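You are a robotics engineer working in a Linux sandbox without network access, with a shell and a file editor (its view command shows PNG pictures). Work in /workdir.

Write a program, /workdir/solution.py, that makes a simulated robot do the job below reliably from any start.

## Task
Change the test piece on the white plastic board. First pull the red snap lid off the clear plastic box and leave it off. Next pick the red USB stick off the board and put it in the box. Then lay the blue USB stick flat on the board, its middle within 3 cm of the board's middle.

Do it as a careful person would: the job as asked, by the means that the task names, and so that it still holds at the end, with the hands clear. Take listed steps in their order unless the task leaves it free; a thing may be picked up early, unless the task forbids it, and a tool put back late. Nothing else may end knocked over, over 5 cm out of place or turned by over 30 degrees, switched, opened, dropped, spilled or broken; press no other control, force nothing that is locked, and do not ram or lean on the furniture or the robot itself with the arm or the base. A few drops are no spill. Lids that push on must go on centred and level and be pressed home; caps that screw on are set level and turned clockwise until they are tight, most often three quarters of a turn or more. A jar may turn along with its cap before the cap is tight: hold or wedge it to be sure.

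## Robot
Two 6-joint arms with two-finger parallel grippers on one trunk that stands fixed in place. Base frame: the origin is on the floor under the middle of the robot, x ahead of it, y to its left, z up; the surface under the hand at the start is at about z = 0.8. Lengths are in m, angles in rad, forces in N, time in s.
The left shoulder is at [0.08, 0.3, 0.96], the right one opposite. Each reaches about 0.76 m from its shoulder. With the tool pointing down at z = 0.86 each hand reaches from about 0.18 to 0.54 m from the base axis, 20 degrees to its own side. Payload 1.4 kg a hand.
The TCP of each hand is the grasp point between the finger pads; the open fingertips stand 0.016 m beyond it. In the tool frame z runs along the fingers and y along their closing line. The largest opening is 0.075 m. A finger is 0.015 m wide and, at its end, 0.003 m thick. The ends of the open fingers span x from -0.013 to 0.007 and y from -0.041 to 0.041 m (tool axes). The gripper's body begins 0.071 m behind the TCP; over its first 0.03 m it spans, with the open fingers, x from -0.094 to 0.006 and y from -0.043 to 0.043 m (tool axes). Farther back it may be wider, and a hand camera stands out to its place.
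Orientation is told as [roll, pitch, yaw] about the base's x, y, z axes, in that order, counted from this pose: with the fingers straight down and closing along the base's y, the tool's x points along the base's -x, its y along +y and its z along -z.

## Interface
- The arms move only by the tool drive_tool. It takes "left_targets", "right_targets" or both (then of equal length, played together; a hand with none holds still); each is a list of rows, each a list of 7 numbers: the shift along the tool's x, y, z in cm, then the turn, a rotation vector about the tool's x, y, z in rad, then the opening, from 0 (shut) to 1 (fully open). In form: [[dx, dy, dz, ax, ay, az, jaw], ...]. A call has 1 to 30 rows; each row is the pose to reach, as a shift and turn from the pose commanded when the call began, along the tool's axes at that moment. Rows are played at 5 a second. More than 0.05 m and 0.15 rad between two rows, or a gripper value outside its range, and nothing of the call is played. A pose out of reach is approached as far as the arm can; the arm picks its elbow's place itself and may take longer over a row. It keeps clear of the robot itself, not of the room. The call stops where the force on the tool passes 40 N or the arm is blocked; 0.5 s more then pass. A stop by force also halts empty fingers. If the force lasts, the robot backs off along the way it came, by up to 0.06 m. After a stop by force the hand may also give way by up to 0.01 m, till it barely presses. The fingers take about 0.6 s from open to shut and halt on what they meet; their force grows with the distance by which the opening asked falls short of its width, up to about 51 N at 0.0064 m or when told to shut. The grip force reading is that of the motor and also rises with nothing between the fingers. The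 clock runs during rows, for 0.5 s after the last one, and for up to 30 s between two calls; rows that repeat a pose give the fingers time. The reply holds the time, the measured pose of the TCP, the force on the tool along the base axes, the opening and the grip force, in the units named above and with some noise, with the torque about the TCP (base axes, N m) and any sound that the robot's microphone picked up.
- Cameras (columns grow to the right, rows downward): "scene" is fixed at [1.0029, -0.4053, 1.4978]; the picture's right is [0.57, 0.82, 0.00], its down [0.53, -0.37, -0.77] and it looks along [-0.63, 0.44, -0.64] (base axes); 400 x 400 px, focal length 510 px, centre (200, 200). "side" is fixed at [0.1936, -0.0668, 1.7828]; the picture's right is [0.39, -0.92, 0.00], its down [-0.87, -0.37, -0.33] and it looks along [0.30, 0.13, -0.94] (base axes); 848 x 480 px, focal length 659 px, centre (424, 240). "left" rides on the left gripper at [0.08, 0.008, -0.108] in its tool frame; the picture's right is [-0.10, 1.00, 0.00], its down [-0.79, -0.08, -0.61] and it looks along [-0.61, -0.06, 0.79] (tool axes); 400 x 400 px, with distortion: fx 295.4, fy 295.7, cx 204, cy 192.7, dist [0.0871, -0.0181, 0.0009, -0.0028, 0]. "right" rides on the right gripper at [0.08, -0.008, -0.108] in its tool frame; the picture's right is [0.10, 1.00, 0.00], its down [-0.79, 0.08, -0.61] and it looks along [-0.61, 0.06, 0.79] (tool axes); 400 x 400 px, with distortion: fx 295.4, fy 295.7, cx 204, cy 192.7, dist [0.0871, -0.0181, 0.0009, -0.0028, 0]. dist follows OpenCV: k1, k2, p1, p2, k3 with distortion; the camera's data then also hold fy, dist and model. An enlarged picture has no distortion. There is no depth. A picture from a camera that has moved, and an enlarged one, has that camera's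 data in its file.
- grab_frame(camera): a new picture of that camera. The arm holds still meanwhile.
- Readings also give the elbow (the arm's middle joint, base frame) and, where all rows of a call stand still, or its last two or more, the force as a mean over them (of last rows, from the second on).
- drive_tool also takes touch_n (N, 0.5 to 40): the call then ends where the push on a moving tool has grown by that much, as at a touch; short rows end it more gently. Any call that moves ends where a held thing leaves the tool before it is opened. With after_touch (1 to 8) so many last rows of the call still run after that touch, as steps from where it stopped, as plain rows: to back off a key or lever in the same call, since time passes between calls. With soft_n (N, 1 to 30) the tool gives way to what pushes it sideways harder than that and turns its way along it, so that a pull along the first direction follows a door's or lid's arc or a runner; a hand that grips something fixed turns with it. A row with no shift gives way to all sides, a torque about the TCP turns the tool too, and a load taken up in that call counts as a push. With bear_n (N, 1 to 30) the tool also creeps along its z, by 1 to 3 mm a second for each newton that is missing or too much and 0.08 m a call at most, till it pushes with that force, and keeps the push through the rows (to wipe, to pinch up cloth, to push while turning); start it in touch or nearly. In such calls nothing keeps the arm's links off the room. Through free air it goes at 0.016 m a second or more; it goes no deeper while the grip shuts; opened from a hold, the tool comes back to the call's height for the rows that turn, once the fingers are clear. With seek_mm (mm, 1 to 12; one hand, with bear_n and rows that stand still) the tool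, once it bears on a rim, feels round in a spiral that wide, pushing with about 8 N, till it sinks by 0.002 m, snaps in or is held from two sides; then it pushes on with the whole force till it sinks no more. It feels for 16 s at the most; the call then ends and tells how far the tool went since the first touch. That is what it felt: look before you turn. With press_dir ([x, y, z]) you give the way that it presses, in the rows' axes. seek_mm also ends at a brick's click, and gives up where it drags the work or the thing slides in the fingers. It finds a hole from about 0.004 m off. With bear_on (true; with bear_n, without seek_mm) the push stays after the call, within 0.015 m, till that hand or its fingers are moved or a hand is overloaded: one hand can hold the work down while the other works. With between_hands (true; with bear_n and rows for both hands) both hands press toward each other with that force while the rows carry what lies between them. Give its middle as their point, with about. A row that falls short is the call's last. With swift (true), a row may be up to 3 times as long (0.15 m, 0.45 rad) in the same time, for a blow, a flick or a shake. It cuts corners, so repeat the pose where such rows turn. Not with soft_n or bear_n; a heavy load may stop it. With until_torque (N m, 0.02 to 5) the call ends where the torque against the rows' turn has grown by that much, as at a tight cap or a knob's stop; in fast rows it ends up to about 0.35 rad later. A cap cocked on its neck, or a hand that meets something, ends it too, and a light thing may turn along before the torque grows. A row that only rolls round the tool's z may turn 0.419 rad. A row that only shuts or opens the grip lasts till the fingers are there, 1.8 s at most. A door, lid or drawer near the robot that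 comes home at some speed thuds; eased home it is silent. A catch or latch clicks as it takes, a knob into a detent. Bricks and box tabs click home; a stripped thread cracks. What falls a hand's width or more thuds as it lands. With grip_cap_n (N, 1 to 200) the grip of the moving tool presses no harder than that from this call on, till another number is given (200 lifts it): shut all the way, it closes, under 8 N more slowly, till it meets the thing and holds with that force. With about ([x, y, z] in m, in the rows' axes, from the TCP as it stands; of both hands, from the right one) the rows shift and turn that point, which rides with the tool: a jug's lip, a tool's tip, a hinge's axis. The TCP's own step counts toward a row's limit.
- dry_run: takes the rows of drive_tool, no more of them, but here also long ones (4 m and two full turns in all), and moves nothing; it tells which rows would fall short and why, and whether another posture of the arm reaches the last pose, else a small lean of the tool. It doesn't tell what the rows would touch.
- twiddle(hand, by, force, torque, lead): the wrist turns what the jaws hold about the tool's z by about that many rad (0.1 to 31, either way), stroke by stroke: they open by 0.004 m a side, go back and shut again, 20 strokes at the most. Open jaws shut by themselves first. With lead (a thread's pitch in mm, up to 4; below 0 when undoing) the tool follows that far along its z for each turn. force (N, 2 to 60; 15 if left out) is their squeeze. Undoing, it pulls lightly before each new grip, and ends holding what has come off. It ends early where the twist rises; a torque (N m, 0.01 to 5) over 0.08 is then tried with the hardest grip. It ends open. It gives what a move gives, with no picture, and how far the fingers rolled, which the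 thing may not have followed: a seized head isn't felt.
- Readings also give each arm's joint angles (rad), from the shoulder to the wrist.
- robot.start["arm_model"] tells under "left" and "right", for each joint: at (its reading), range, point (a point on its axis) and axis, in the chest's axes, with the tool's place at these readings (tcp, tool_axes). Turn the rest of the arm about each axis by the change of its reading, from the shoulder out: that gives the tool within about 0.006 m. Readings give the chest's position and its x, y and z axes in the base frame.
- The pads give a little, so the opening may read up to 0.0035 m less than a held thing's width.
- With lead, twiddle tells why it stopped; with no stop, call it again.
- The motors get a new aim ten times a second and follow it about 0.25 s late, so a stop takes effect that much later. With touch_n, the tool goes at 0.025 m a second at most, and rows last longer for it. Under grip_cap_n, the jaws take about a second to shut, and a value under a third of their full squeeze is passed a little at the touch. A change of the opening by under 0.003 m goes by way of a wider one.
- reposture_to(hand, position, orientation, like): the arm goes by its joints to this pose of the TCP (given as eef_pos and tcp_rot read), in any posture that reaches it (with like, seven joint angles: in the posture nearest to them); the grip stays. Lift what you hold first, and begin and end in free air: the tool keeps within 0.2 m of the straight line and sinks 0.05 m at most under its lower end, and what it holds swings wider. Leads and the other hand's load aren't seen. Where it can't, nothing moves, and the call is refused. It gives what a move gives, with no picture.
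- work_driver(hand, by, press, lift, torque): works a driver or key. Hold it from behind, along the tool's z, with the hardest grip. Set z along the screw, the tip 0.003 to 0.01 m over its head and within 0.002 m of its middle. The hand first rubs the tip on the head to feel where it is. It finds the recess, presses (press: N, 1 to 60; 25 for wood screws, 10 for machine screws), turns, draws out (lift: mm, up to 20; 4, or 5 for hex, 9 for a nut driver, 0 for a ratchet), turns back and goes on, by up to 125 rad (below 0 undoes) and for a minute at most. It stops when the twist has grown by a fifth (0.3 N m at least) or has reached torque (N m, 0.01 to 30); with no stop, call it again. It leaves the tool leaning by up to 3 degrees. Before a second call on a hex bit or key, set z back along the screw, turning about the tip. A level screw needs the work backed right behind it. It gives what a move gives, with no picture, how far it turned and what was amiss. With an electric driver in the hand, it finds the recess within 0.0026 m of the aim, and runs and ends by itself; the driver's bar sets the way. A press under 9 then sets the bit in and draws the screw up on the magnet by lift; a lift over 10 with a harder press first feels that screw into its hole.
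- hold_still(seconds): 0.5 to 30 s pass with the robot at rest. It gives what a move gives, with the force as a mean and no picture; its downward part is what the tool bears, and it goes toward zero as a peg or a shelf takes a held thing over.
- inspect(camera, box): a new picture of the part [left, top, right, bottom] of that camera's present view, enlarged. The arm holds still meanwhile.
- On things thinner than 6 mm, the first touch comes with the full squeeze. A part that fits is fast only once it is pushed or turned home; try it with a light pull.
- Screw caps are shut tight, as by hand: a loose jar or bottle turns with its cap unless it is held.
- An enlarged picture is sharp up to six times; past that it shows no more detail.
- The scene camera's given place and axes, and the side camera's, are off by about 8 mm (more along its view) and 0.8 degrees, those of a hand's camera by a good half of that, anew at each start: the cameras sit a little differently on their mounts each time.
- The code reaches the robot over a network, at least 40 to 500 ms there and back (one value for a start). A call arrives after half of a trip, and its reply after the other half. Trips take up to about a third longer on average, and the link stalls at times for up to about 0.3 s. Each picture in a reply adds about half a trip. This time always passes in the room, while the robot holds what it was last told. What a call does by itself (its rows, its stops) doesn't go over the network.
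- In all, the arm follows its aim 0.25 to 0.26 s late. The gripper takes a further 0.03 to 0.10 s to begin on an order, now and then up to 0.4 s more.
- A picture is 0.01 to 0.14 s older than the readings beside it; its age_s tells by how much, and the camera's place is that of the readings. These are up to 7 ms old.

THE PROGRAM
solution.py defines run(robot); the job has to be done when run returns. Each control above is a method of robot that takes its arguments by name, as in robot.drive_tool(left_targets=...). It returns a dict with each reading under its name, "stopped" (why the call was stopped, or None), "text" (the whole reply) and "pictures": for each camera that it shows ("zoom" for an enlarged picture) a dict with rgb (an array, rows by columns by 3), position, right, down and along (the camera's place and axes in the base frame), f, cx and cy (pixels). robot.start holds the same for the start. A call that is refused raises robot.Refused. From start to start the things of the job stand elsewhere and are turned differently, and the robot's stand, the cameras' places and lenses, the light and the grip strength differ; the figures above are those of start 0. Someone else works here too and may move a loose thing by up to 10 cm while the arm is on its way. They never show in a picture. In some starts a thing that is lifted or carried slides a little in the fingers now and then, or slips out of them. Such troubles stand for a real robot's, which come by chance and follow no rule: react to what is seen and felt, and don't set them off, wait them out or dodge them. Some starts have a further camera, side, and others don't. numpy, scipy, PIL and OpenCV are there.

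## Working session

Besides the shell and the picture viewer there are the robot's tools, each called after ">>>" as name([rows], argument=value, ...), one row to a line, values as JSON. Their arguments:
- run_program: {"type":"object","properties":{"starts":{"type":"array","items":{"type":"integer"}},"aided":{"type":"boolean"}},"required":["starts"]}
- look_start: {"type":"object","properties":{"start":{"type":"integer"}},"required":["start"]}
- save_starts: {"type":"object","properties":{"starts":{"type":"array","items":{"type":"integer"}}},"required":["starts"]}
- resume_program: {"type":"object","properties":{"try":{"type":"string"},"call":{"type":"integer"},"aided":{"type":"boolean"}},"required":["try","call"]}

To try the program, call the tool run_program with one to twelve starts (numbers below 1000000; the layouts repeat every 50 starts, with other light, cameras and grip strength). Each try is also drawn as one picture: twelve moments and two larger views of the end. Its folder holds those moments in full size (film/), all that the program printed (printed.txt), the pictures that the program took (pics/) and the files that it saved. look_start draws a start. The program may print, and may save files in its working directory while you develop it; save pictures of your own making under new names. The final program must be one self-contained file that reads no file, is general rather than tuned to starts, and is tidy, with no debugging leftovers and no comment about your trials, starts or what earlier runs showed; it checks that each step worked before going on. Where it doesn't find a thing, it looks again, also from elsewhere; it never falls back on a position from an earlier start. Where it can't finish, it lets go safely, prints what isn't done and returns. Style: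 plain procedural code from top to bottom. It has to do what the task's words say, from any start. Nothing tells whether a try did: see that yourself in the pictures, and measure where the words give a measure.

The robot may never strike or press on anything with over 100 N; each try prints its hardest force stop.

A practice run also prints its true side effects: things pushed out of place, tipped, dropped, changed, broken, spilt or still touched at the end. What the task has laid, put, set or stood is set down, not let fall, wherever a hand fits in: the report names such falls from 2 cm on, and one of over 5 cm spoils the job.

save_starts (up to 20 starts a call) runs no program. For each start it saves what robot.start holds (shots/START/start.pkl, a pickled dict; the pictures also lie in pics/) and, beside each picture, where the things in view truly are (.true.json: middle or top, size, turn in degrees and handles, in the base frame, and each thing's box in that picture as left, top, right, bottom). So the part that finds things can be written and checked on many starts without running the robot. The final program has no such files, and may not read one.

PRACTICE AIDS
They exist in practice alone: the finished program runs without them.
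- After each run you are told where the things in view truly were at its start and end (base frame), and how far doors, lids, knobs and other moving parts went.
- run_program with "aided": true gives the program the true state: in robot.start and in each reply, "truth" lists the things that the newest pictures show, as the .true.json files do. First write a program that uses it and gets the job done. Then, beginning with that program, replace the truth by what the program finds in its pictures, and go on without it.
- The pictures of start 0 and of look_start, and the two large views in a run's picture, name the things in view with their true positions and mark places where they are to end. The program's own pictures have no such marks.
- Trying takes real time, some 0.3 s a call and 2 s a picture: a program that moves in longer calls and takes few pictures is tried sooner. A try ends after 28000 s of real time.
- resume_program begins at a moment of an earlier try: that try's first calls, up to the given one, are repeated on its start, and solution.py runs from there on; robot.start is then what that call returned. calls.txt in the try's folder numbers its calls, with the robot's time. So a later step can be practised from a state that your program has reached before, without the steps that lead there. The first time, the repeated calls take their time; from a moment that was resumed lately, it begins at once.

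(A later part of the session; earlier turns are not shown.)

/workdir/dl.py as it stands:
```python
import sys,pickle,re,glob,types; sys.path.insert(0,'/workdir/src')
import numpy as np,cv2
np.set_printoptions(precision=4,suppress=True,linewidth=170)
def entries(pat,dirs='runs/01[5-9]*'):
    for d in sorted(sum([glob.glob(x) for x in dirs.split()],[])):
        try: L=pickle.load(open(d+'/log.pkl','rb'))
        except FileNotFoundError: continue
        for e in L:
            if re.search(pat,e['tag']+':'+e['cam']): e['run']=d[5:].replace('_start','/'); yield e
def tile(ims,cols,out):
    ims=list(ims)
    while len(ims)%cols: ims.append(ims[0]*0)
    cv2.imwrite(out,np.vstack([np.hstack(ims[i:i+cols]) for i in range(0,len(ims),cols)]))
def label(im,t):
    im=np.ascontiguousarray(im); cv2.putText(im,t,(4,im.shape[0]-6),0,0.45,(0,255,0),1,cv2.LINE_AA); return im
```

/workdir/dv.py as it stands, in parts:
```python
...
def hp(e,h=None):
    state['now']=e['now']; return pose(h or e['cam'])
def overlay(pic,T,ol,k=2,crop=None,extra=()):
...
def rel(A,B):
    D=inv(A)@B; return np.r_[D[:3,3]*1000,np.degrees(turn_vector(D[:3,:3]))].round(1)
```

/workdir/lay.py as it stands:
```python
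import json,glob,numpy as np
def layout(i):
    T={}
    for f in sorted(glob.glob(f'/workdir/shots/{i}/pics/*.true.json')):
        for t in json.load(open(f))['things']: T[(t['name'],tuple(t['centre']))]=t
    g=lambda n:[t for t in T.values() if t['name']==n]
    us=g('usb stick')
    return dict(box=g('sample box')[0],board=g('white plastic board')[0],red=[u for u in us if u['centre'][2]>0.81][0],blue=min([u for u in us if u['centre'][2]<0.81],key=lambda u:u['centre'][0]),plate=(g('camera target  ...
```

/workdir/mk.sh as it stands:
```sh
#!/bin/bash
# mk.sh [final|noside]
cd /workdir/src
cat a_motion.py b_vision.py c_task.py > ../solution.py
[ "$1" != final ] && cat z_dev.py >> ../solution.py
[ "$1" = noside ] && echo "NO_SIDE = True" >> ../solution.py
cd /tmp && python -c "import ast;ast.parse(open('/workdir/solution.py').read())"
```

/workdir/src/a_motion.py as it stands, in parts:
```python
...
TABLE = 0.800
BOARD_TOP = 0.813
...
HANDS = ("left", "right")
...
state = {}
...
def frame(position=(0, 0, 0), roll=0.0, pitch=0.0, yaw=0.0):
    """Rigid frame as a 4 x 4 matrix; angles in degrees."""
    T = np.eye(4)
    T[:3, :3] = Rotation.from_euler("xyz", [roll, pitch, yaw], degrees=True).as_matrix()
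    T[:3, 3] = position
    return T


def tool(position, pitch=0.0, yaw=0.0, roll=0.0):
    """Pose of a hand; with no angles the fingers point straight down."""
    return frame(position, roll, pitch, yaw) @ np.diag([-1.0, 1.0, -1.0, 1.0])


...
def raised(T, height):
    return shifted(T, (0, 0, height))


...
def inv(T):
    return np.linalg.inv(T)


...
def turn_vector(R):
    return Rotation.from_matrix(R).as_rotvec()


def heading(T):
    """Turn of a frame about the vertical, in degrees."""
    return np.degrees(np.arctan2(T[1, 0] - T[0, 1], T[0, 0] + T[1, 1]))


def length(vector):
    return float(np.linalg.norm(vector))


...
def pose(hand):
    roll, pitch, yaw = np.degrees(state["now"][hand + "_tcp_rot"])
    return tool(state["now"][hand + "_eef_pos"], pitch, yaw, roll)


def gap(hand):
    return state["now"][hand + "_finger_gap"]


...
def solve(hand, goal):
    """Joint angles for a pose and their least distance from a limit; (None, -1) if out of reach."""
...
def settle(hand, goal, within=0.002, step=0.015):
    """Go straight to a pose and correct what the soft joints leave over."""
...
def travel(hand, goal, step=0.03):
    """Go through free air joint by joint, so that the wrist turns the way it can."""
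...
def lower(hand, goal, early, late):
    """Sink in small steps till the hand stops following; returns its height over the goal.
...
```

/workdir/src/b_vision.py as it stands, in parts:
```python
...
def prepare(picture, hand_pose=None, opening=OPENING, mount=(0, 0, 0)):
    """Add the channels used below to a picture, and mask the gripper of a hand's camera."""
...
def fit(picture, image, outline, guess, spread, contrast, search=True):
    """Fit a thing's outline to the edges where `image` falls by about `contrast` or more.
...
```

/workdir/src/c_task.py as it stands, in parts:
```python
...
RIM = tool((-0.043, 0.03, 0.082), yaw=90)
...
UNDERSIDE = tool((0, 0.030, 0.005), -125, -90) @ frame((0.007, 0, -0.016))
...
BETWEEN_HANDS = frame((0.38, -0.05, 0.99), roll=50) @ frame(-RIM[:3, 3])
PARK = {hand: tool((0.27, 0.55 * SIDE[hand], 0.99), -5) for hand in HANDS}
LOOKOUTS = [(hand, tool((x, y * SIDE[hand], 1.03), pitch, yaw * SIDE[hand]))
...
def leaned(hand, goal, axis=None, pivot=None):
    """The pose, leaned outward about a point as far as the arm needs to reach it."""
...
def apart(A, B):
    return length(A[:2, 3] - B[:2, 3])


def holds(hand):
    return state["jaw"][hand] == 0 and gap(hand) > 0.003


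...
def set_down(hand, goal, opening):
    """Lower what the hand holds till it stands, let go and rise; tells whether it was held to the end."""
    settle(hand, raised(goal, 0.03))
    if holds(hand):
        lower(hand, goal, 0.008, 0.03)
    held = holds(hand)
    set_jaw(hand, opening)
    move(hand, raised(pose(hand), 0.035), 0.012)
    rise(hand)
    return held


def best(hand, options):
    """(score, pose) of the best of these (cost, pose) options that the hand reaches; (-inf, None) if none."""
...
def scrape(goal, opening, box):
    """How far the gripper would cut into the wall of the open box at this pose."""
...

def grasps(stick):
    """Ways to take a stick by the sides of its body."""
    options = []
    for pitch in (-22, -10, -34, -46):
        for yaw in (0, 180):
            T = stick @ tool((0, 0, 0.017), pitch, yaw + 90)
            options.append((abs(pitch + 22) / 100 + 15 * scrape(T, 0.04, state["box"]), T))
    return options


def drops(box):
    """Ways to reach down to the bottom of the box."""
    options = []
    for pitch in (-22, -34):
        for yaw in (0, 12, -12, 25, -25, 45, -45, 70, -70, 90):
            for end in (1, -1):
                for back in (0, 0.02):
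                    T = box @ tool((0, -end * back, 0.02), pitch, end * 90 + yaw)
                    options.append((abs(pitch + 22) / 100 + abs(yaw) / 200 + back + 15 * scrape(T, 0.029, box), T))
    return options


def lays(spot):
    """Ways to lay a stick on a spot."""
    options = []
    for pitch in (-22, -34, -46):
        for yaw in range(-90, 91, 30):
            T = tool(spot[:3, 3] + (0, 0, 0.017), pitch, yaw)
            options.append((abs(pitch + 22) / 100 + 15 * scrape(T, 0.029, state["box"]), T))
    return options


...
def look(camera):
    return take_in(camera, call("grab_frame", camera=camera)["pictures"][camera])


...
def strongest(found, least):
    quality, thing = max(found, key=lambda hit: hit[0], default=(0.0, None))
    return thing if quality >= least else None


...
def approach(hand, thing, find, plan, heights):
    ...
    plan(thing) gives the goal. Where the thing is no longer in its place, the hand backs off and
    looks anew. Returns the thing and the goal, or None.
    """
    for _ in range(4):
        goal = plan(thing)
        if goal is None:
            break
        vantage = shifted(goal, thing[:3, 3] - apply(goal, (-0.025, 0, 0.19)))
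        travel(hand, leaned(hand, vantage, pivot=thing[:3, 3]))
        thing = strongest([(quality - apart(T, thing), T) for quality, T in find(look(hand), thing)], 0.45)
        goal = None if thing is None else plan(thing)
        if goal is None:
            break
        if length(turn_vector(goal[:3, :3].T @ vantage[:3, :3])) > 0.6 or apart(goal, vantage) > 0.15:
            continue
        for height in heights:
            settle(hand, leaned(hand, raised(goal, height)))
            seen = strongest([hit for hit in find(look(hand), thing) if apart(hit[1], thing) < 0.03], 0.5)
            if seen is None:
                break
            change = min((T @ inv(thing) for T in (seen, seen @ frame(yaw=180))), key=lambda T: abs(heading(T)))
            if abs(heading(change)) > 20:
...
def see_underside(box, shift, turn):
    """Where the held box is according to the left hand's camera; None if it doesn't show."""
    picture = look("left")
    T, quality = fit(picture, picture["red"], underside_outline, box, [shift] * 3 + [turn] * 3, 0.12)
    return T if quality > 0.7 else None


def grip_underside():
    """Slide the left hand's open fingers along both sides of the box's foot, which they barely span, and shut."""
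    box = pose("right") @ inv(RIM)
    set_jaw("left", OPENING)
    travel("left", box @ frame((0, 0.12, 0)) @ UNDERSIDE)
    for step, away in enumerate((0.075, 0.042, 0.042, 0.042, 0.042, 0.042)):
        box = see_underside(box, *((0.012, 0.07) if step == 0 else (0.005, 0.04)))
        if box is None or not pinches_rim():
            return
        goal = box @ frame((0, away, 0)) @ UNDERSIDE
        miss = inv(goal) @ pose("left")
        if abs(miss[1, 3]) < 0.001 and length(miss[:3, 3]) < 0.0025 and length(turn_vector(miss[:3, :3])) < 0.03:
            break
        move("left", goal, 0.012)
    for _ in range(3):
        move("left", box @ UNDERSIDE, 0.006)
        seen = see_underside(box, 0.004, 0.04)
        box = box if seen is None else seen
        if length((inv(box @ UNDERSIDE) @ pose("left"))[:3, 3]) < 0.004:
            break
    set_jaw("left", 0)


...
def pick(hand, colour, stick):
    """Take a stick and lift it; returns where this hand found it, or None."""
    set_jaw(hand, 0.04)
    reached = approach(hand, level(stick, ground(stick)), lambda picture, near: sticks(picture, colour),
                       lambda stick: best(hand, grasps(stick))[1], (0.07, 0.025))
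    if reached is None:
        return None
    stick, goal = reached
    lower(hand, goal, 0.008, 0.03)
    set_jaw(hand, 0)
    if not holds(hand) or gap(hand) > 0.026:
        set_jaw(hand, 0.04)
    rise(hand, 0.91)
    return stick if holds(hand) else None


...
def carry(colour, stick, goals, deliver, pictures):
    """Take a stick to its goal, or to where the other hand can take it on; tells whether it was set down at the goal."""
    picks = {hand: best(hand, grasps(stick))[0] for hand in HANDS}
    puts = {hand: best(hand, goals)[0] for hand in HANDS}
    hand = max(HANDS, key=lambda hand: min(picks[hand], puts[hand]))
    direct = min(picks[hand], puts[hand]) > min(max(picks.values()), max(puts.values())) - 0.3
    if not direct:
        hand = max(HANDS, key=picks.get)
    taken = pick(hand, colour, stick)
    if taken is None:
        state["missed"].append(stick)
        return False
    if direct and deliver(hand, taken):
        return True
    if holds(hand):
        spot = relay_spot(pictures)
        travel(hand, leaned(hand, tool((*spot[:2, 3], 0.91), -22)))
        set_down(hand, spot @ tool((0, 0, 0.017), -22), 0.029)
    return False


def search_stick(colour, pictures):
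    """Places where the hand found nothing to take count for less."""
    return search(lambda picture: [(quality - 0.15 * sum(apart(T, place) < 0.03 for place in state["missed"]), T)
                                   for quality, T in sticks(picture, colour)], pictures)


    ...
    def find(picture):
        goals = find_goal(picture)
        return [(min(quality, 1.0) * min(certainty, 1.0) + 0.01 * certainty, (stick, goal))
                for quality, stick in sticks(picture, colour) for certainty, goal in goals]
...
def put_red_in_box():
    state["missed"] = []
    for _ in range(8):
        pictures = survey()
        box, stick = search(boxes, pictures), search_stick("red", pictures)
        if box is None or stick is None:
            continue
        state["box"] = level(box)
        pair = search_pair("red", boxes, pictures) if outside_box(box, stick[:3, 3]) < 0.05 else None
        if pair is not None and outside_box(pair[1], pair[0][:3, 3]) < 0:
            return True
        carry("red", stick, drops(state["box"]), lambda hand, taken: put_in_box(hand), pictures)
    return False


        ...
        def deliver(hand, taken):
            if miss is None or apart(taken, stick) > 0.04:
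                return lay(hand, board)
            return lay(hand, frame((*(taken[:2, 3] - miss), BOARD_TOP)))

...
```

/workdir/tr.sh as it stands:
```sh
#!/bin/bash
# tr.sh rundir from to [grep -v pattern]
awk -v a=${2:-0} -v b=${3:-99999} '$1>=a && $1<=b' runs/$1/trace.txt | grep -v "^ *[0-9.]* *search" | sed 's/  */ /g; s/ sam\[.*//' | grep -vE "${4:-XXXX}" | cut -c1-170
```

```bash
cd /workdir && ls runs | tail -30; ls runs/019_start105 runs/019_start105/pics; head -c 5000 runs/019_start105/trace.txt
```

```text
009_start2
010_start14
011_start17
012_start17
013_start17
014_start17
015_start17
015_start8
016_start12
016_start26
016_start3
016_start35
016_start6
016_start8
018_start12
018_start26
018_start3
018_start6
019_start100
019_start101
019_start102
019_start104
019_start105
019_start107
019_start109
019_start110
019_start111
019_start113
019_start114
019_start115
runs/019_start105:
calls.txt
film
film.png
log.pkl
pics
printed.txt
solution.py
trace.txt

runs/019_start105/pics:
000_left.json
000_left.png
000_right.json
000_right.png
000_scene.json
000_scene.png
000_side.json
000_side.png
009_side.json
009_side.png
010_scene.json
010_scene.png
011_side.json
011_side.png
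012_scene.json
012_scene.png
014_right.json
014_right.png
017_right.json
017_right.png
020_right.json
020_right.png
024_right.json
024_right.png
047_left.json
047_left.png
054_left.json
054_left.png
062_left.json
062_left.png
069_left.json
069_left.png
077_left.json
077_left.png
085_left.json
085_left.png
   0.0 >find_workplace
  12.7  pic 0 side call 7  sam[0.5,-0.105,0.83]-90 usb[0.339,0.202,0.817]178 usb[0.384,-0.138,0.804]-90
  12.7  pic 1 scene call 8  sam[0.5,-0.105,0.83]-90 usb[0.339,0.202,0.817]178 usb[0.384,-0.138,0.804]-90
  12.7  search  [pic pic] = <0.329 0.223 0.813 h-92 t0>
  12.7   find_board pic <0.329 0.223 0.813 h-92 t0> = [[0.985 <0.415 0.223 0.813 h-1 t0>]]
  12.7   find_board pic <0.329 0.223 0.813 h-92 t0> = [[0.783 <0.400 0.256 0.813 h-2 t0>]]
  12.7  search  [pic pic] = <0.415 0.223 0.813 h-1 t0>
  12.7 find_workplace = True
  12.7 >take_lid_off
  12.7  >lift_closed_box
  12.7   pic 2 side call 9  sam[0.5,-0.105,0.83]-90 usb[0.339,0.202,0.817]178 usb[0.384,-0.138,0.804]-90
  12.7   pic 3 scene call 10  sam[0.5,-0.105,0.83]-90 usb[0.339,0.202,0.817]178 usb[0.384,-0.138,0.804]-90
  12.7    find_lids pic = [[0.850 <0.504 -0.114 0.800 h-0 t0>]]
  12.7    find_lids pic = [[0.967 <0.498 -0.093 0.800 h-0 t0>]]
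  12.7   search  [pic pic] = <0.498 -0.093 0.800 h-0 t0>
  19.9   gap right 0.04 call 11 <0.272 -0.550 0.992 h-0 t6> ['lift_closed_box', 'set_jaw']
  19.9   pic 4 right call 12 <0.272 -0.550 0.992 h-0 t6> sam[0.5,-0.105,0.83]-90 usb[0.339,0.202,0.817]178 usb[0.384,-0.138,0.804]-90
  19.9   >approach right <0.498 -0.093 0.800 h-0 t0>   [0.060 0.025]
  25.7    pic 5 right call 14 <0.469 -0.128 0.993 h-36 t10> sam[0.5,-0.105,0.83]-90 usb[0.339,0.202,0.817]178 usb[0.384,-0.138,0.804]-90 lid[0.5,-0.105,0.859]-90
  25.7    find_lids pic = [[0.964 <0.519 -0.078 0.807 h3 t6>]]
  30.1    pic 6 right call 17 <0.466 -0.051 0.944 h-65 t8> sam[0.5,-0.105,0.83]-90 usb[0.339,0.202,0.817]178 usb[0.384,-0.138,0.804]-90 lid[0.5,-0.105,0.859]-90
  30.1    find_lids pic = [[1.000 <0.514 -0.076 0.805 h3 t5>] [0.283 <0.479 -0.036 0.797 h-86 t4>]]
  33.9    pic 7 right call 20 <0.463 -0.054 0.909 h-27 t4> sam[0.5,-0.105,0.83]-90 usb[0.339,0.202,0.817]178 usb[0.384,-0.138,0.804]-90 lid[0.5,-0.105,0.859]-90
  33.9    find_lids pic = [[1.000 <0.513 -0.079 0.803 h3 t5>] [0.361 <0.545 -0.042 0.804 h-87 t2>]]
  37.5   approach = [<0.513 -0.079 0.803 h3 t5> <0.462 -0.056 0.883 h-26 t5>]
  46.0   lower right <0.462 -0.056 0.883 h-26 t5> 0.008 0.025 = 0.001
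  47.8   gap right 0.0109 call 32 <0.462 -0.056 0.885 h-29 t6> ['lift_closed_box', 'set_jaw']
  54.4  >grip_underside
  60.9   pic 8 left call 38 <0.421 0.103 1.028 h-90 t74> sam[0.411,-0.05,0.915]-100 usb[0.339,0.202,0.817]178 usb[0.384,-0.138,0.804]-90 lid[0.413,-0.071,0.934]-100
  60.9   underside None q=0.38
  60.9  >withdraw_left
  66.8  >grip_underside
  70.0   pic 9 left call 44 <0.426 0.103 1.030 h-91 t76> sam[0.411,-0.05,0.915]-100 usb[0.339,0.202,0.817]178 usb[0.384,-0.138,0.804]-90 lid[0.413,-0.071,0.934]-100
  70.0   underside None q=0.25
  70.0  >withdraw_left
  75.9  >grip_underside
  79.2   pic 10 left call 50 <0.427 0.103 1.028 h-91 t76> sam[0.411,-0.05,0.915]-100 usb[0.339,0.202,0.817]178 usb[0.384,-0.138,0.804]-90 lid[0.413,-0.072,0.934]-100
  79.2   underside None q=0.25
  79.2  >withdraw_left
  85.0  >grip_underside
  88.3   pic 11 left call 56 <0.427 0.104 1.029 h-91 t76> sam[0.411,-0.05,0.915]-100 usb[0.339,0.202,0.817]178 usb[0.384,-0.138,0.804]-90 lid[0.413,-0.072,0.934]-100
  88.3   underside None q=0.26
  88.3  >withdraw_left
  94.1  >grip_underside
  97.4   pic 12 left call 62 <0.428 0.103 1.030 h-91 t76> sam[0.411,-0.051,0.915]-100 usb[0.339,0.202,0.817]178 usb[0.384,-0.138,0.804]-90 lid[0.413,-0.072,0.934]-100
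  97.4   underside None q=0.27
  97.4  >withdraw_left
 103.2  >grip_underside
 106.4   pic 13 left call 68 <0.428 0.104 1.030 h-91 t76> sam[0.411,-0.051,0.915]-100 usb[0.339,0.202,0.817]178 usb[0.384,-0.138,0.804]-90 lid[0.413,-0.072,0.935]-100
 106.4   underside None q=0.24
 106.4  >withdraw_left
 112.2 take_lid_off = False
 112.2 >let_go
 117.3  >stand_box <-0.043 0.030 0.082 h0 t0>
 117.3   sticks pic blue = [[1.000 <0.388 -0.151 0.800 h-0 t0>]]
 117.3   sticks pic blue = [[1.000 <0.379 -0.132 0.800 h2 t0>]]
 117.3   sticks pic blue = []
 123.0   >set_down right <0.469 -0.052 0.882 h-87 t3> 0.030
 136.0    lower right <0.469 -0.052 0.882 h-87 t3> 0.008 0.030 = 0.005
 137.6    gap right 0.0298 call 86 <0.469 -0.052 0.885 h-118 t2> ['set_down', 'set_jaw']
 140.1   set_down = True
```

```bash
cd /workdir && cat > t_us.py <<'E'
from dv import *
ims=[]
for e in list(entries('see_underside','runs/019_start105'))[:2]+list(entries('see_underside','runs/018_start3'))[:1]:
    H=hp(e); m=np.median(e['mounts']['left'],0)
    print(e['mounts']['left'])
    pic=prepare(e['pic'],H,gap('left'),m)
    box=pose('right')@inv(RIM)
    ims.append(overlay(pic,box,underside_outline,k=1.5))
    T,q=fit(pic,pic['red'],underside_outline,box,[0.012]*3+[0.07]*3,0.12)
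    ims.append(label(overlay(pic,T,underside_outline,k=1.5),f'{q:.2f}'))
    print(q,rel(box,T))
tile(ims,2,'v/a.png')
E
python t_us.py
```

```text
[array([0.01  , 0.0084, 0.002 ])]
0.375 [-12.4 -11.1  -1.5   4.7   1.1  -9.9]
[array([0.01  , 0.0084, 0.002 ])]
0.28846153846153844 [ 2.2  1.6 12.3 -0.2  0.3  0.7]
[array([-0.004 , -0.0018,  0.0011])]
0.9473684210526315 [ -0.9 -24.7   6.8  -4.7   3.1  -1.9]
```

View /workdir/v/a.png

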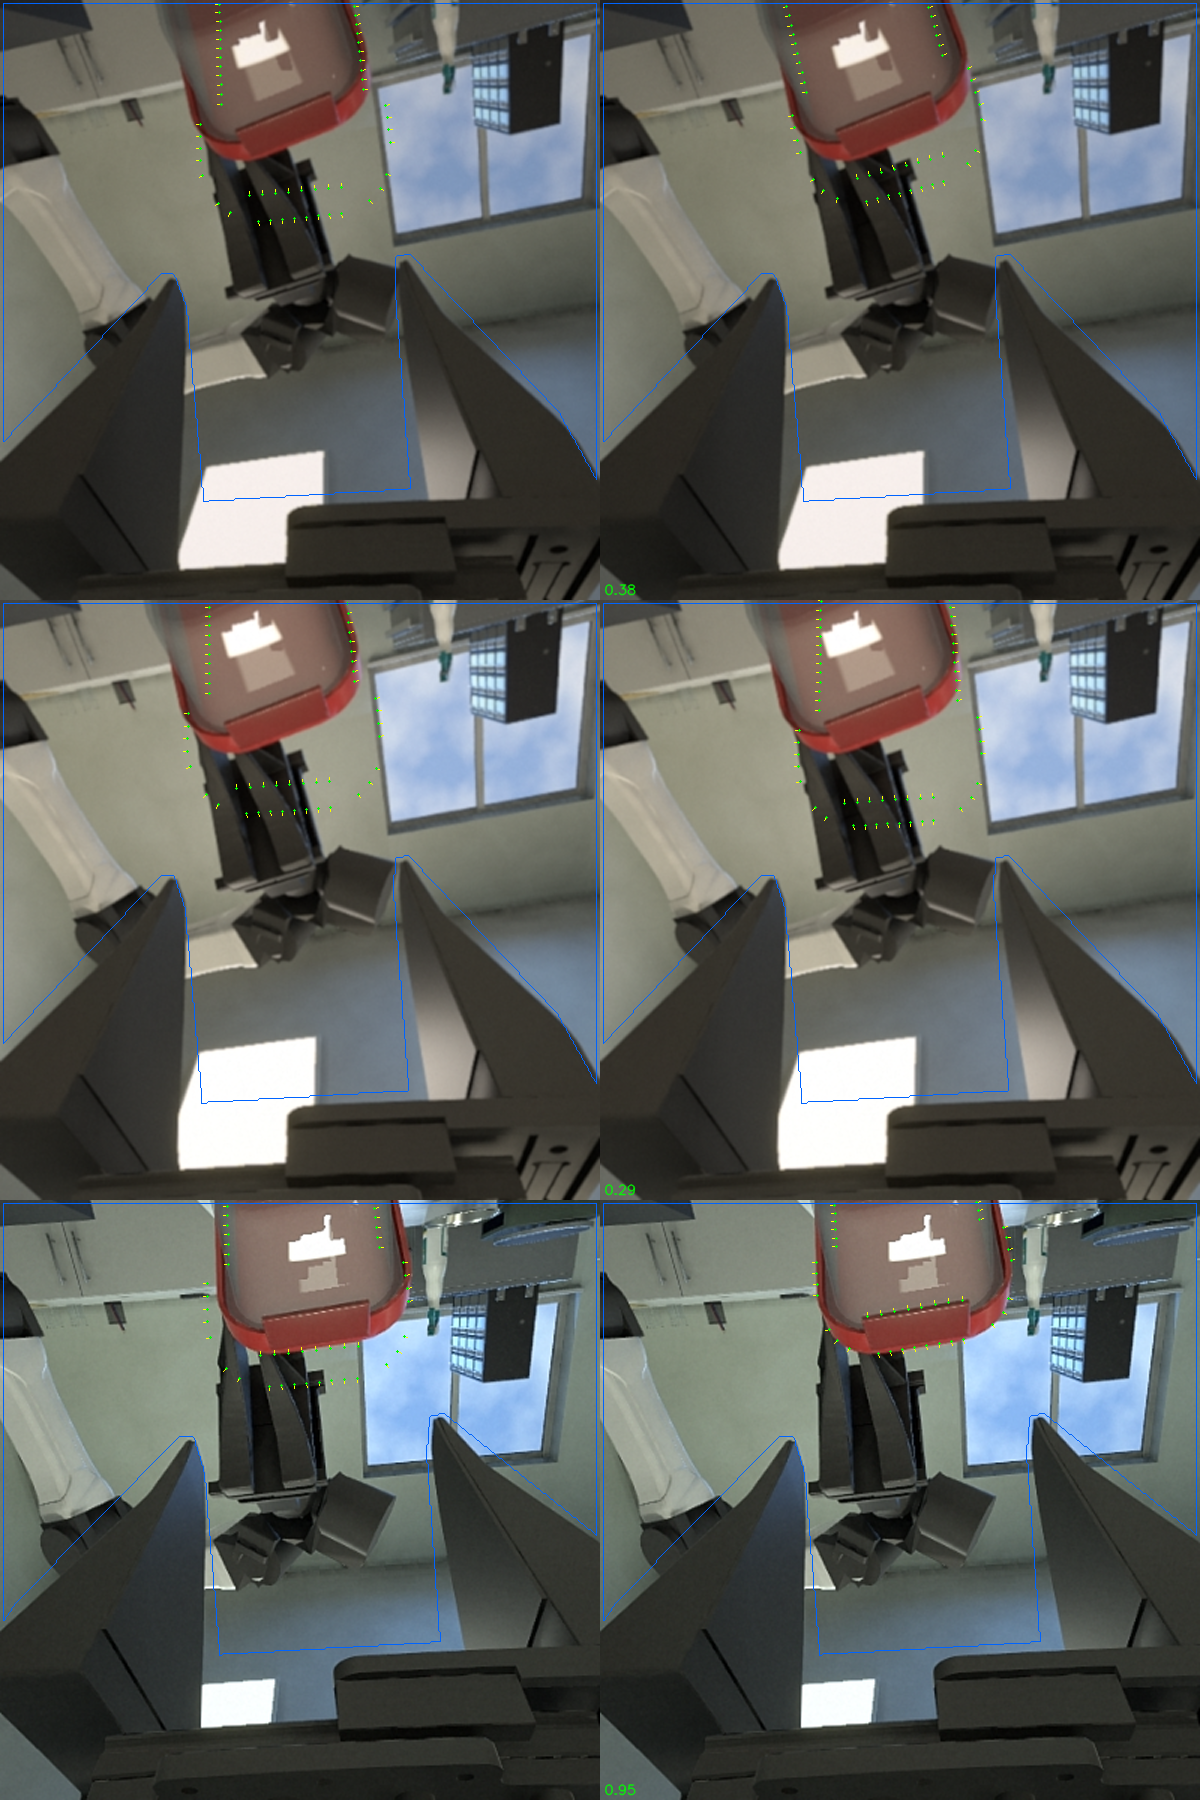

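```bash
cd /workdir && cat > t_reach.py <<'E'
from dv import *
from lay import layout
import types
for i in range(50):
    S=pickle.load(open(f'shots/{i}/start.pkl','rb'))
    state.update(robot=types.SimpleNamespace(start=S),now=dict(S))
    L=layout(i)
    fr=lambda t,z:frame((*t['centre'][:2],z),yaw=t['yaw']+90)
    box=fr(L['box'],TABLE); box=box if abs(heading(box))<=90 else box@frame(yaw=180)
    state['box']=box@frame((0.0,0,0))
    red=fr(L['red'],BOARD_TOP); blue=fr(L['blue'],TABLE); board=frame((*L['board']['centre'][:2],BOARD_TOP))
    def d(h,o):
        s,T=best(h,o)
        return '   --    ' if T is None else f"{s:5.2f}/{np.degrees(np.arccos(-T[2,2])):2.0f} "
    print(f"{i:2d} box{box[:2,3].round(2)} red{red[:2,3].round(2)}{heading(red):4.0f} blue{blue[:2,3].round(2)} brd{board[:2,3].round(2)}",'|red',*[d(h,grasps(red)) for h in HANDS],'|drop',*[d(h,drops(box)) for h in HANDS],'|blue',*[d(h,grasps(blue)) for h in HANDS],'|lay',*[d(h,lays(board)) for h in HANDS])
E
python t_reach.py | sed 's/  */ /g'
```

```text
 0 box[ 0.55 -0.15] red[0.49 0.18] -85 blue[ 0.44 -0.06] brd[0.56 0.21] |red 0.30/22 -- |drop -- 0.24/22 |blue 0.30/22 0.30/22 |lay 0.30/22 -- 
 1 box[ 0.49 -0.17] red[0.38 0.2 ] -92 blue[ 0.28 -0.22] brd[0.45 0.23] |red 0.30/22 -- |drop -- 0.30/22 |blue 0.18/34 0.30/22 |lay 0.30/22 0.06/46 
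 2 box[ 0.41 -0.17] red[0.51 0.16] 74 blue[ 0.22 -0.2 ] brd[0.43 0.16] |red 0.30/22 -- |drop 0.18/34 0.30/22 |blue 0.30/22 0.30/22 |lay 0.30/22 0.18/34 
 3 box[ 0.47 -0.17] red[0.38 0.23]-169 blue[ 0.36 -0.24] brd[0.43 0.17] |red 0.30/22 0.06/46 |drop -0.05/34 0.30/22 |blue 0.06/46 0.30/22 |lay 0.30/22 0.18/34 
 4 box[ 0.45 -0.23] red[0.42 0.12] 93 blue[ 0.33 -0.18] brd[0.35 0.08] |red 0.30/22 0.18/34 |drop -- 0.30/22 |blue 0.30/22 0.30/22 |lay 0.30/22 0.30/22 
 5 box[ 0.5 -0.1] red[0.34 0.2 ] -92 blue[ 0.38 -0.14] brd[0.41 0.23] |red 0.30/22 0.06/46 |drop 0.07/34 0.30/22 |blue 0.30/22 0.30/22 |lay 0.30/22 0.06/46 
 6 box[ 0.42 -0.17] red[0.4 0.1] -60 blue[ 0.35 -0.23] brd[0.45 0.16] |red 0.30/22 0.30/22 |drop 0.18/34 0.30/22 |blue -0.37/46 0.08/22 |lay 0.30/22 0.18/34 
 7 box[ 0.49 -0.17] red[0.42 0.2 ] 178 blue[ 0.35 -0.12] brd[0.45 0.13] |red 0.18/22 0.06/46 |drop -- 0.30/22 |blue 0.30/22 0.30/22 |lay 0.30/22 0.18/34 
 8 box[ 0.55 -0.07] red[0.49 0.19] -28 blue[ 0.32 -0.01] brd[0.5 0.27] |red 0.30/22 0.06/46 |drop -0.05/34 0.22/22 |blue 0.30/22 0.30/22 |lay 0.30/22 -- 
 9 box[ 0.46 -0.22] red[0.55 0.14] 100 blue[ 0.37 -0.27] brd[0.49 0.1 ] |red 0.30/22 -- |drop -- 0.30/22 |blue -0.07/46 0.30/22 |lay 0.30/22 0.18/34 
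10 box[ 0.42 -0.22] red[0.46 0.09] 5 blue[ 0.33 -0.26] brd[0.42 0.16] |red 0.30/22 0.18/34 |drop -0.05/34 0.30/22 |blue -0.04/46 0.30/22 |lay 0.30/22 0.18/34 
11 box[ 0.5 -0.11] red[0.57 0.26] 70 blue[ 0.4 -0.1] brd[0.49 0.25] |red 0.30/22 -- |drop 0.07/34 0.30/22 |blue 0.30/22 0.30/22 |lay 0.30/22 -- 
12 box[ 0.59 -0.17] red[0.45 0.2 ]-179 blue[ 0.41 -0.26] brd[0.49 0.13] |red 0.30/22 -- |drop -- 0.09/34 |blue -- 0.30/22 |lay 0.30/22 0.18/34 
13 box[ 0.39 -0.17] red[0.49 0.15] 75 blue[ 0.28 -0.25] brd[0.42 0.14] |red 0.30/22 -- |drop 0.18/34 0.30/22 |blue 0.18/34 0.30/22 |lay 0.30/22 0.18/34 
14 box[ 0.55 -0.12] red[0.4 0.17] -92 blue[ 0.35 -0.12] brd[0.47 0.2 ] |red 0.30/22 0.06/46 |drop -- 0.24/22 |blue 0.30/22 0.30/22 |lay 0.30/22 0.06/46 
15 box[ 0.5 -0.27] red[0.52 0.03] 6 blue[ 0.36 -0.36] brd[0.48 0.1 ] |red 0.26/22 0.06/46 |drop -- 0.30/22 |blue -- 0.30/22 |lay 0.30/22 0.18/34 
16 box[ 0.52 -0.17] red[0.47 0.1 ] -74 blue[ 0.44 -0.19] brd[0.53 0.15] |red 0.30/22 0.18/34 |drop -- 0.30/22 |blue -0.16/46 0.19/22 |lay 0.30/22 0.06/46 
17 box[ 0.45 -0.12] red[0.53 0.25] 65 blue[ 0.31 -0.16] brd[0.45 0.25] |red 0.30/22 -- |drop 0.18/34 0.30/22 |blue 0.30/22 0.30/22 |lay 0.30/22 -- 
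18 box[ 0.5 -0.27] red[0.47 0.01] 30 blue[ 0.33 -0.32] brd[0.41 0.05] |red 0.30/22 -- |drop -- 0.30/22 |blue -- 0.30/22 |lay 0.30/22 0.30/22 
19 box[ 0.55 -0.2 ] red[0.54 0.08] 15 blue[ 0.45 -0.15] brd[0.49 0.14] |red 0.30/22 -- |drop -- 0.24/22 |blue 0.06/46 0.30/22 |lay 0.30/22 0.06/46 
20 box[ 0.55 -0.11] red[0.41 0.17] -68 blue[ 0.34 -0.18] brd[0.47 0.22] |red 0.30/22 0.18/34 |drop -- 0.24/22 |blue 0.18/34 0.30/22 |lay 0.30/22 -- 
21 box[ 0.54 -0.17] red[0.5 0.15] 17 blue[ 0.36 -0.13] brd[0.45 0.21] |red 0.30/22 -- |drop -- 0.30/22 |blue 0.30/22 0.30/22 |lay 0.30/22 0.06/46 
22 box[ 0.42 -0.17] red[0.48 0.2 ] 108 blue[ 0.32 -0.24] brd[0.42 0.15] |red 0.30/22 -- |drop 0.16/34 0.30/22 |blue 0.18/34 0.30/22 |lay 0.30/22 0.18/34 
23 box[ 0.45 -0.12] red[0.37 0.18] -73 blue[ 0.24 -0.18] brd[0.43 0.22] |red 0.30/22 0.18/34 |drop 0.19/22 0.30/22 |blue 0.30/22 0.30/22 |lay 0.30/22 0.06/46 
24 box[ 0.44 -0.12] red[0.55 0.27] 84 blue[ 0.36 -0.19] brd[0.47 0.25] |red 0.30/22 -- |drop 0.21/22 0.30/22 |blue 0.11/34 0.30/22 |lay 0.30/22 -- 
25 box[ 0.54 -0.12] red[0.38 0.18]-100 blue[ 0.34 -0.2 ] brd[0.45 0.2 ] |red 0.30/22 -- |drop -- 0.27/22 |blue 0.18/34 0.30/22 |lay 0.30/22 0.06/46 
26 box[ 0.55 -0.28] red[0.4 0.1]-122 blue[ 0.38 -0.24] brd[0.47 0.09] |red 0.30/22 -- |drop -- 0.24/22 |blue 0.06/46 0.30/22 |lay 0.30/22 0.18/34 
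27 box[ 0.51 -0.17] red[0.48 0.22] 156 blue[ 0.33 -0.24] brd[0.48 0.15] |red 0.30/22 -- |drop -- 0.30/22 |blue 0.18/34 0.30/22 |lay 0.30/22 0.06/46 
28 box[ 0.47 -0.12] red[0.44 0.2 ] 7 blue[ 0.38 -0.12] brd[0.4 0.27] |red 0.30/22 -- |drop 0.16/34 0.30/22 |blue 0.30/22 0.30/22 |lay 0.30/22 0.06/46 
29 box[ 0.5 -0.12] red[0.4 0.21] -94 blue[ 0.39 -0.07] brd[0.47 0.23] |red 0.30/22 -- |drop 0.01/34 0.30/22 |blue 0.30/22 0.30/22 |lay 0.30/22 -- 
30 box[ 0.56 -0.17] red[0.36 0.13] -93 blue[ 0.28 -0.08] brd[0.43 0.16] |red 0.30/22 0.29/22 |drop -- 0.24/22 |blue 0.30/22 0.30/22 |lay 0.30/22 0.18/34 
31 box[ 0.47 -0.17] red[0.4 0.23] 179 blue[ 0.38 -0.18] brd[0.43 0.16] |red 0.30/22 0.06/46 |drop -0.05/34 0.30/22 |blue 0.09/34 0.26/22 |lay 0.30/22 0.18/34 
32 box[ 0.5 -0.08] red[0.39 0.3 ]-154 blue[ 0.42 -0.11] brd[0.45 0.25] |red 0.30/22 -- |drop 0.16/34 0.30/22 |blue 0.11/22 0.11/22 |lay 0.30/22 -- 
33 box[ 0.5 -0.22] red[0.5 0.18] 114 blue[ 0.41 -0.27] brd[0.45 0.12] |red 0.30/22 0.06/46 |drop -- 0.30/22 |blue -- 0.30/22 |lay 0.30/22 0.18/34 
34 box[ 0.46 -0.17] red[0.49 0.21] 83 blue[ 0.31 -0.25] brd[0.42 0.18] |red 0.30/22 -- |drop 0.07/34 0.30/22 |blue 0.18/34 0.30/22 |lay 0.30/22 0.18/34 
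35 box[ 0.55 -0.08] red[0.45 0.25] -77 blue[ 0.47 -0.05] brd[0.51 0.29] |red 0.30/22 -- |drop -0.18/34 0.22/22 |blue 0.22/22 0.22/22 |lay 0.30/22 -- 
36 box[ 0.5 -0.28] red[0.41 0.1 ]-155 blue[ 0.28 -0.24] brd[0.47 0.05] |red 0.30/22 0.18/34 |drop -- 0.30/22 |blue 0.18/34 0.30/22 |lay 0.30/22 0.30/22 
37 box[ 0.45 -0.2 ] red[0.48 0.15] 41 blue[ 0.32 -0.22] brd[0.42 0.19] |red 0.30/22 -- |drop -- 0.30/22 |blue 0.18/34 0.30/22 |lay 0.30/22 0.18/34 
38 box[ 0.55 -0.17] red[0.34 0.2 ]-123 blue[ 0.28 -0.09] brd[0.41 0.19] |red 0.30/22 -- |drop -- 0.27/22 |blue 0.30/22 0.30/22 |lay 0.30/22 0.18/34 
39 box[ 0.55 -0.09] red[0.52 0.2 ] 4 blue[ 0.46 -0.12] brd[0.48 0.27] |red 0.30/22 -- |drop -0.18/34 0.24/22 |blue 0.06/34 0.23/22 |lay 0.30/22 -- 
40 box[ 0.45 -0.18] red[0.31 0.16]-104 blue[ 0.34 -0.1 ] brd[0.38 0.17] |red 0.30/22 0.07/34 |drop -0.05/34 0.30/22 |blue 0.30/22 0.30/22 |lay 0.30/22 0.18/34 
41 box[ 0.5 -0.22] red[0.47 0.02] -13 blue[ 0.31 -0.17] brd[0.46 0.1 ] |red -- 0.30/22 |drop -- 0.30/22 |blue 0.30/22 0.30/22 |lay 0.30/22 0.18/34 
42 box[ 0.54 -0.17] red[0.52 0.04] 0 blue[ 0.34 -0.23] brd[0.49 0.1 ] |red 0.19/22 -0.02/34 |drop -- 0.29/22 |blue 0.18/34 0.30/22 |lay 0.30/22 0.18/34 
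43 box[ 0.54 -0.12] red[0.34 0.14] -76 blue[ 0.31 -0.16] brd[0.4 0.19] |red 0.30/22 0.30/22 |drop -- 0.25/22 |blue 0.30/22 0.30/22 |lay 0.30/22 0.18/34 
44 box[ 0.43 -0.12] red[0.48 0.22] 25 blue[ 0.32 -0.18] brd[0.42 0.26] |red 0.30/22 -- |drop 0.25/22 0.30/22 |blue 0.30/22 0.30/22 |lay 0.30/22 -- 
45 box[ 0.5 -0.22] red[0.45 0.08] -64 blue[ 0.35 -0.28] brd[0.5 0.13] |red 0.30/22 0.30/22 |drop -- 0.30/22 |blue 0.06/46 0.30/22 |lay 0.30/22 0.06/46 
46 box[ 0.55 -0.16] red[0.43 0.2 ]-124 blue[ 0.47 -0.14] brd[0.5 0.19] |red 0.30/22 -- |drop -- 0.24/22 |blue -0.03/46 0.20/22 |lay 0.30/22 0.06/46 
47 box[ 0.56 -0.22] red[0.38 0.17]-161 blue[ 0.37 -0.18] brd[0.43 0.12] |red 0.30/22 0.18/34 |drop -- 0.24/22 |blue 0.18/34 0.30/22 |lay 0.30/22 0.30/22 
48 box[ 0.5 -0.12] red[0.46 0.12] -9 blue[ 0.34 -0.12] brd[0.44 0.2 ] |red 0.16/22 0.18/34 |drop 0.07/34 0.30/22 |blue 0.30/22 0.30/22 |lay 0.30/22 0.06/46 
49 box[ 0.48 -0.22] red[0.42 0.14]-127 blue[ 0.32 -0.22] brd[0.49 0.12] |red 0.30/22 -- |drop -- 0.30/22 |blue 0.18/34 0.30/22 |lay 0.30/22 0.18/34 
```

```bash
cd /workdir && cp -r src src_v1 && python - <<'E'
import re
p='src/c_task.py'; s=open(p).read()
def rep(a,b):
    global s
    assert s.count(a)==1,(s.count(a),a)
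    s=s.replace(a,b)
rep('''def grasps(stick):
    """Ways to take a stick by the sides of its body."""
    options = []
    for pitch in (-22, -10, -34, -46):
        for yaw in (0, 180):
            T = stick @ tool((0, 0, 0.017), pitch, yaw + 90)
            options.append((abs(pitch + 22) / 100 + 15 * scrape(T, 0.04, state["box"]), T))
    return options
''','''def grasps(hand, stick):
    """Ways to take a stick by the sides of its body; those like one that has just missed cost more."""
    missed = [goal for by, goal in state["missed"] if by == hand and apart(goal, stick) < 0.04]
    options = []
    for pitch, cost in PITCHES.items():
        for twist in (0, 15, -15, 28, -28):
            for end in (1, -1):
                T = stick @ tool((0, 0, 0.017), pitch, end * 90 + twist)
                again = sum(0.25 if turn_between(T, goal) < 0.15 else 0.08 for goal in missed)
                options.append((cost + (twist / 42) ** 2 + again + 15 * scrape(T, 0.04, state["box"]), T))
    return options
''')
rep('''    for pitch in (-22, -34):
        for yaw in (0, 12, -12, 25, -25, 45, -45, 70, -70, 90):
            for end in (1, -1):
                for back in (0, 0.02):
                    T = box @ tool((0, -end * back, 0.02), pitch, end * 90 + yaw)
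                    options.append((abs(pitch + 22) / 100 + abs(yaw) / 200 + back + 15 * scrape(T, 0.029, box), T))
''','''    for pitch in (-22, -34):
        for yaw in (0, 12, -12, 25, -25, 45, -45, 70, -70, 90):
            for end in (1, -1):
                for back in (0, 0.02):
                    T = box @ tool((0, -end * back, 0.02), pitch, end * 90 + yaw)
                    options.append((PITCHES[pitch] + abs(yaw) / 200 + back + 15 * scrape(T, 0.029, box), T))
''')
rep('''    for pitch in (-22, -34, -46):
        for yaw in range(-90, 91, 30):
            T = tool(spot[:3, 3] + (0, 0, 0.017), pitch, yaw)
            options.append((abs(pitch + 22) / 100 + 15 * scrape(T, 0.029, state["box"]), T))
''','''    for pitch, cost in PITCHES.items():
        for yaw in range(-90, 91, 30):
            T = tool(spot[:3, 3] + (0, 0, 0.017), pitch, yaw)
            options.append((cost + 15 * scrape(T, 0.029, state["box"]), T))
''')
rep('''PARK = {''','''# Slants of a hand at a stick, and what they cost: the flatter it lies, the less its camera sees.
PITCHES = {-22: 0.0, -10: 0.12, -34: 0.12, -44: 0.6}
PARK = {''')
rep('''def holds(hand):''','''def turn_between(A, B):
    return length(turn_vector(A[:3, :3].T @ B[:3, :3]))


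def holds(hand):''')
rep('''        travel(hand, leaned(hand, vantage, pivot=thing[:3, 3]))
        thing = strongest([(quality - apart(T, thing), T) for quality, T in find(look(hand), thing)], 0.45)
''','''        travel(hand, leaned(hand, vantage, pivot=thing[:3, 3]))
        expected = thing
        thing = strongest([(quality - apart(T, expected), T) for quality, T in find(look(hand), expected)], 0.45)
''')
rep('''        if length(turn_vector(goal[:3, :3].T @ vantage[:3, :3])) > 0.6 or apart(goal, vantage) > 0.15:''',
'''        if turn_between(goal, vantage) > 0.6 or apart(thing, expected) > 0.07:''')
rep('''    picture = look("left")
    T, quality = fit(picture, picture["red"], underside_outline, box, [shift] * 3 + [turn] * 3, 0.12)
    return T if quality > 0.7 else None
''','''    picture = look("left")

    def near(guess, shift, turn):
        return fit(picture, picture["red"], underside_outline, guess, [shift] * 3 + [turn] * 3, 0.12)[::-1]

    found = [near(box, shift, turn)]
    if strongest(found, 0.8) is None:
        found += [near(box @ frame((x, y, 0)), 0.012, 0.07) for x in (0, -0.025, 0.025) for y in (-0.025, -0.05, 0.025)]
    return strongest(found, 0.7)
''')
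rep('''box @ frame((0, 0.12, 0)) @ UNDERSIDE)
    for step''','''box @ frame((0, 0.115, -0.02)) @ UNDERSIDE)
    for step''')
rep('''*((0.012, 0.07) if step == 0 else (0.005, 0.04)))''','''*((0.012, 0.07) if step == 0 else (0.007, 0.05) if step == 1 else (0.005, 0.04)))''')
rep('''lambda stick: best(hand, grasps(stick))[1]''','''lambda stick: best(hand, grasps(hand, stick))[1]''')
rep('''    picks = {hand: best(hand, grasps(stick))[0] for hand in HANDS}
    puts = {hand: best(hand, goals)[0] for hand in HANDS}
    hand = max(HANDS, key=lambda hand: min(picks[hand], puts[hand]))
    direct = min(picks[hand], puts[hand]) > min(max(picks.values()), max(puts.values())) - 0.3
    if not direct:
        hand = max(HANDS, key=picks.get)
    taken = pick(hand, colour, stick)
    if taken is None:
        state["missed"].append(stick)
        return False
    if direct and deliver(hand, taken):
        return True
    if holds(hand):
''','''    ways = {hand: best(hand, grasps(hand, stick)) for hand in HANDS}
    picks = {hand: ways[hand][0] for hand in HANDS}
    puts = {hand: best(hand, goals)[0] - 0.2 * state["undelivered"].count(hand) for hand in HANDS}
    hand = max(HANDS, key=lambda hand: min(picks[hand], puts[hand]))
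    direct = min(picks[hand], puts[hand]) > min(max(picks.values()), max(puts.values())) - 0.15
    if not direct:
        hand = max(HANDS, key=picks.get)
    taken = pick(hand, colour, stick)
    if taken is None:
        state["missed"].append((hand, stick if ways[hand][1] is None else ways[hand][1]))
        return False
    if direct and deliver(hand, taken):
        return True
    if holds(hand):
        if direct:
            state["undelivered"].append(hand)
''')
rep('''sum(apart(T, place) < 0.03 for place in state["missed"])''','''sum(apart(T, place) < 0.03 for _, place in state["missed"])''')
s=s.replace('''    state["missed"] = []
''','''    state.update(missed=[], undelivered=[])
''')
open(p,'w').write(s)
E
cat > t_cov.py <<'E'
from dv import *
import types,time
S=pickle.load(open(f'shots/0/start.pkl','rb'))
state.update(robot=types.SimpleNamespace(start=S),now=dict(S),missed=[],box=frame((2,2,0.8)))
for off in ((0,0.12,0),(0,0.115,-0.02),(0.03,0.115,-0.02),(-0.03,0.115,-0.02)):
    print(off,solve('left',BETWEEN_HANDS@frame(off)@UNDERSIDE))
t=time.time()
for x in np.arange(0.68,0.15,-0.05):
    print(f'{x:.2f}',*[f"{min(max(best(h,grasps(h,frame((x,y,0.813),yaw=a)))[0] for h in (HANDS if y<0.12 else ['left'])) for a in range(0,180,30)):5.2f}" for y in np.arange(0.4,-0.01,-0.05)])
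print(time.time()-t)
E
python t_cov.py
cat > t_us.py <<'E'
from dv import *
for e in list(entries('see_underside','runs/019_start105')):
    H=hp(e); m=np.median(e['mounts']['left'],0)
    pic=prepare(e['pic'],H,gap('left'),m)
    box=pose('right')@inv(RIM)
    globals()['look']=lambda h:pic
    T=see_underside(box,0.012,0.07)
    print(None if T is None else (rel(box,T),fit(pic,pic['red'],underside_outline,T,[0.002]*3+[0.01]*3,0.12,False)[1]))
E
python t_us.py
```

```text
(0, 0.12, 0) (array([ 0.1298,  0.2442,  0.    ,  1.7032,  0.7437,  0.2916, -1.1032]), 0.2566624587869894)
(0, 0.115, -0.02) (array([ 0.0969,  0.2738,  0.    ,  1.7207,  0.7998,  0.2788, -1.2108]), 0.24389640417482972)
(0.03, 0.115, -0.02) (array([ 0.0896,  0.393 ,  0.    ,  1.5579,  0.8674,  0.2764, -1.2357]), 0.24149383031904637)
(-0.03, 0.115, -0.02) (array([ 0.1056,  0.1563,  0.    ,  1.8679,  0.7423,  0.2819, -1.1818]), 0.2469442046267687)
0.68  -inf  -inf  -inf  -inf  -inf  -inf  -inf  -inf  -inf
0.63 -0.74 -0.74 -0.74 -0.74 -0.74 -0.74  -inf  -inf  -inf
0.58  0.05  0.05 -0.04  0.05  0.05  0.05 -0.26 -0.30 -0.43
0.53  0.30  0.27  0.22  0.27  0.30  0.25  0.13  0.18  0.18
0.48  0.30  0.30  0.30  0.30  0.30  0.30  0.29  0.30  0.30
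0.43  0.30  0.30  0.30  0.30  0.30  0.30  0.30  0.30  0.30
0.38  0.30  0.30  0.30  0.30  0.30  0.30  0.30  0.30  0.30
0.33  0.30  0.30  0.30  0.30  0.30  0.30  0.30  0.30  0.30
0.28  0.30  0.30  0.30  0.30  0.30  0.30  0.30  0.30  0.30
0.23  0.30  0.28  0.25  0.28  0.30  0.18  0.30  0.30  0.30
0.18  0.18  0.18  0.15  0.18  0.18  0.18  0.30  0.30  0.30
136.0497281551361Traceback (most recent call last):
  File "/workdir/t_us.py", line 7, in <module>
    T=see_underside(box,0.012,0.07)
  File "src", line 879, in see_underside
  File "src", line 745, in look
  File "src", line 70, in call
KeyError: 'robot'
```

```bash
cd /workdir && sed -i "s/globals()\['look'\]=lambda h:pic/import dv; dv.look=lambda h:pic/" t_us.py && time python t_us.py; ./mk.sh && cat runs/019_start107/printed.txt runs/019_start104/printed.txt; ./tr.sh 019_start107 60 130 "pic|underside"
```

```text
(array([-27.2, -39.2,  -2.3,  -1.7,  10.2, -11.4]), 0.9230769230769231)
(array([-27.1, -39.7,  -0.3,  -2.1,   9.8, -11.8]), 0.9166666666666666)
(array([-27.6, -39.3,  -0.4,  -2.1,  10.3, -11.7]), 0.9166666666666666)
(array([-28.3, -39.5,  -1.2,  -2.1,  10.2, -11.9]), 0.9166666666666666)
(array([-28.5, -38.8,  -1.5,  -2.3,  10.3, -11.9]), 0.9444444444444444)
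(array([-28.3, -38.8,  -1.4,  -2.1,  10. , -12. ]), 0.9166666666666666)
67.7 ['open_box', 'pull_lid'] None heard: pop
73.6 ['travel', 'follow'] stopped in row 21 (right hand)
73.6 LOST right 0.0109 ['lay_lid_aside', 'travel', 'follow'] <0.378 -0.388 0.934 h4 t4>
Not done: put the red stick in the box; lay the blue stick on the board
time 584.1 calls 256 pics 80 {'left': array([-1.,  1., -0.]), 'right': array([-3.,  3.,  0.])}
72.2 ['open_box', 'pull_lid'] None heard: pop
279.2 ['move', 'follow'] stopped in row 9 (left hand): 
279.2 LOST left 0.0182 ['rise', 'move', 'follow'] <0.327 -0.187 0.876 h-92 t36>
Done.
time 356.4 calls 240 pics 43 {'left': array([-0., -4., -1.]), 'right': array([-1.,  2.,  2.])}
 66.1 >pull_lid
 67.7 !! 53 ['take_lid_off', 'open_box', 'pull_lid'] None heard: pop
 68.7 pull_lid = True
 68.7 >lay_lid_aside
 73.6 !! 55 ['lay_lid_aside', 'travel', 'follow'] stopped in row 21 (right hand): the held thing left the tool; the commanded pose is now the measured one
 73.6 gap right 0.0 call 55 <0.378 -0.388 0.934 h4 t4> ['travel', 'follow']
 73.6 >set_down right <0.370 -0.397 0.839 h0 t0> 0.040
 78.0 gap right 0.04 call 58 <0.370 -0.397 0.868 h-20 t0> ['set_down', 'set_jaw']
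 81.6 set_down = False
 81.6 >hand_over_box
 82.9 gap right 0.0499 call 61 <0.367 -0.396 0.939 h-79 t1> ['hand_over_box', 'set_jaw']
 92.7 gap right 0.0067 call 66 <0.381 -0.050 0.939 h84 t50> ['hand_over_box', 'set_jaw']
 92.7 >withdraw_left
 93.9 gap left 0.0749 call 67 <0.429 0.011 0.898 h-99 t80> ['withdraw_left', 'set_jaw']
 103.1 >stand_box <-0.040 0.000 0.060 h-90 t4>
 108.3 >set_down right <0.457 -0.159 0.860 h-88 t4> 0.030
 116.6 lower right <0.457 -0.159 0.860 h-88 t4> 0.008 0.030 = 0.006
 118.0 gap right 0.0298 call 80 <0.458 -0.159 0.863 h-82 t5> ['set_down', 'set_jaw']
 121.5 set_down = True
 126.3 take_lid_off = True
 126.3 >put_red_in_box
real	0m6.728s
user	0m6.859s
sys	0m0.052s
```

```bash
cd /workdir && python - <<'E'
p='src/c_task.py'; s=open(p).read()
a='''    settle(hand, raised(goal, 0.03))
    if holds(hand):
        lower(hand, goal, 0.008, 0.03)
'''
b='''    if holds(hand):
        settle(hand, raised(goal, 0.03))
    if holds(hand):
        lower(hand, goal, 0.008, 0.03)
'''
assert a in s
open(p,'w').write(s.replace(a,b))
E
./mk.sh
```

```text
(no output)
```

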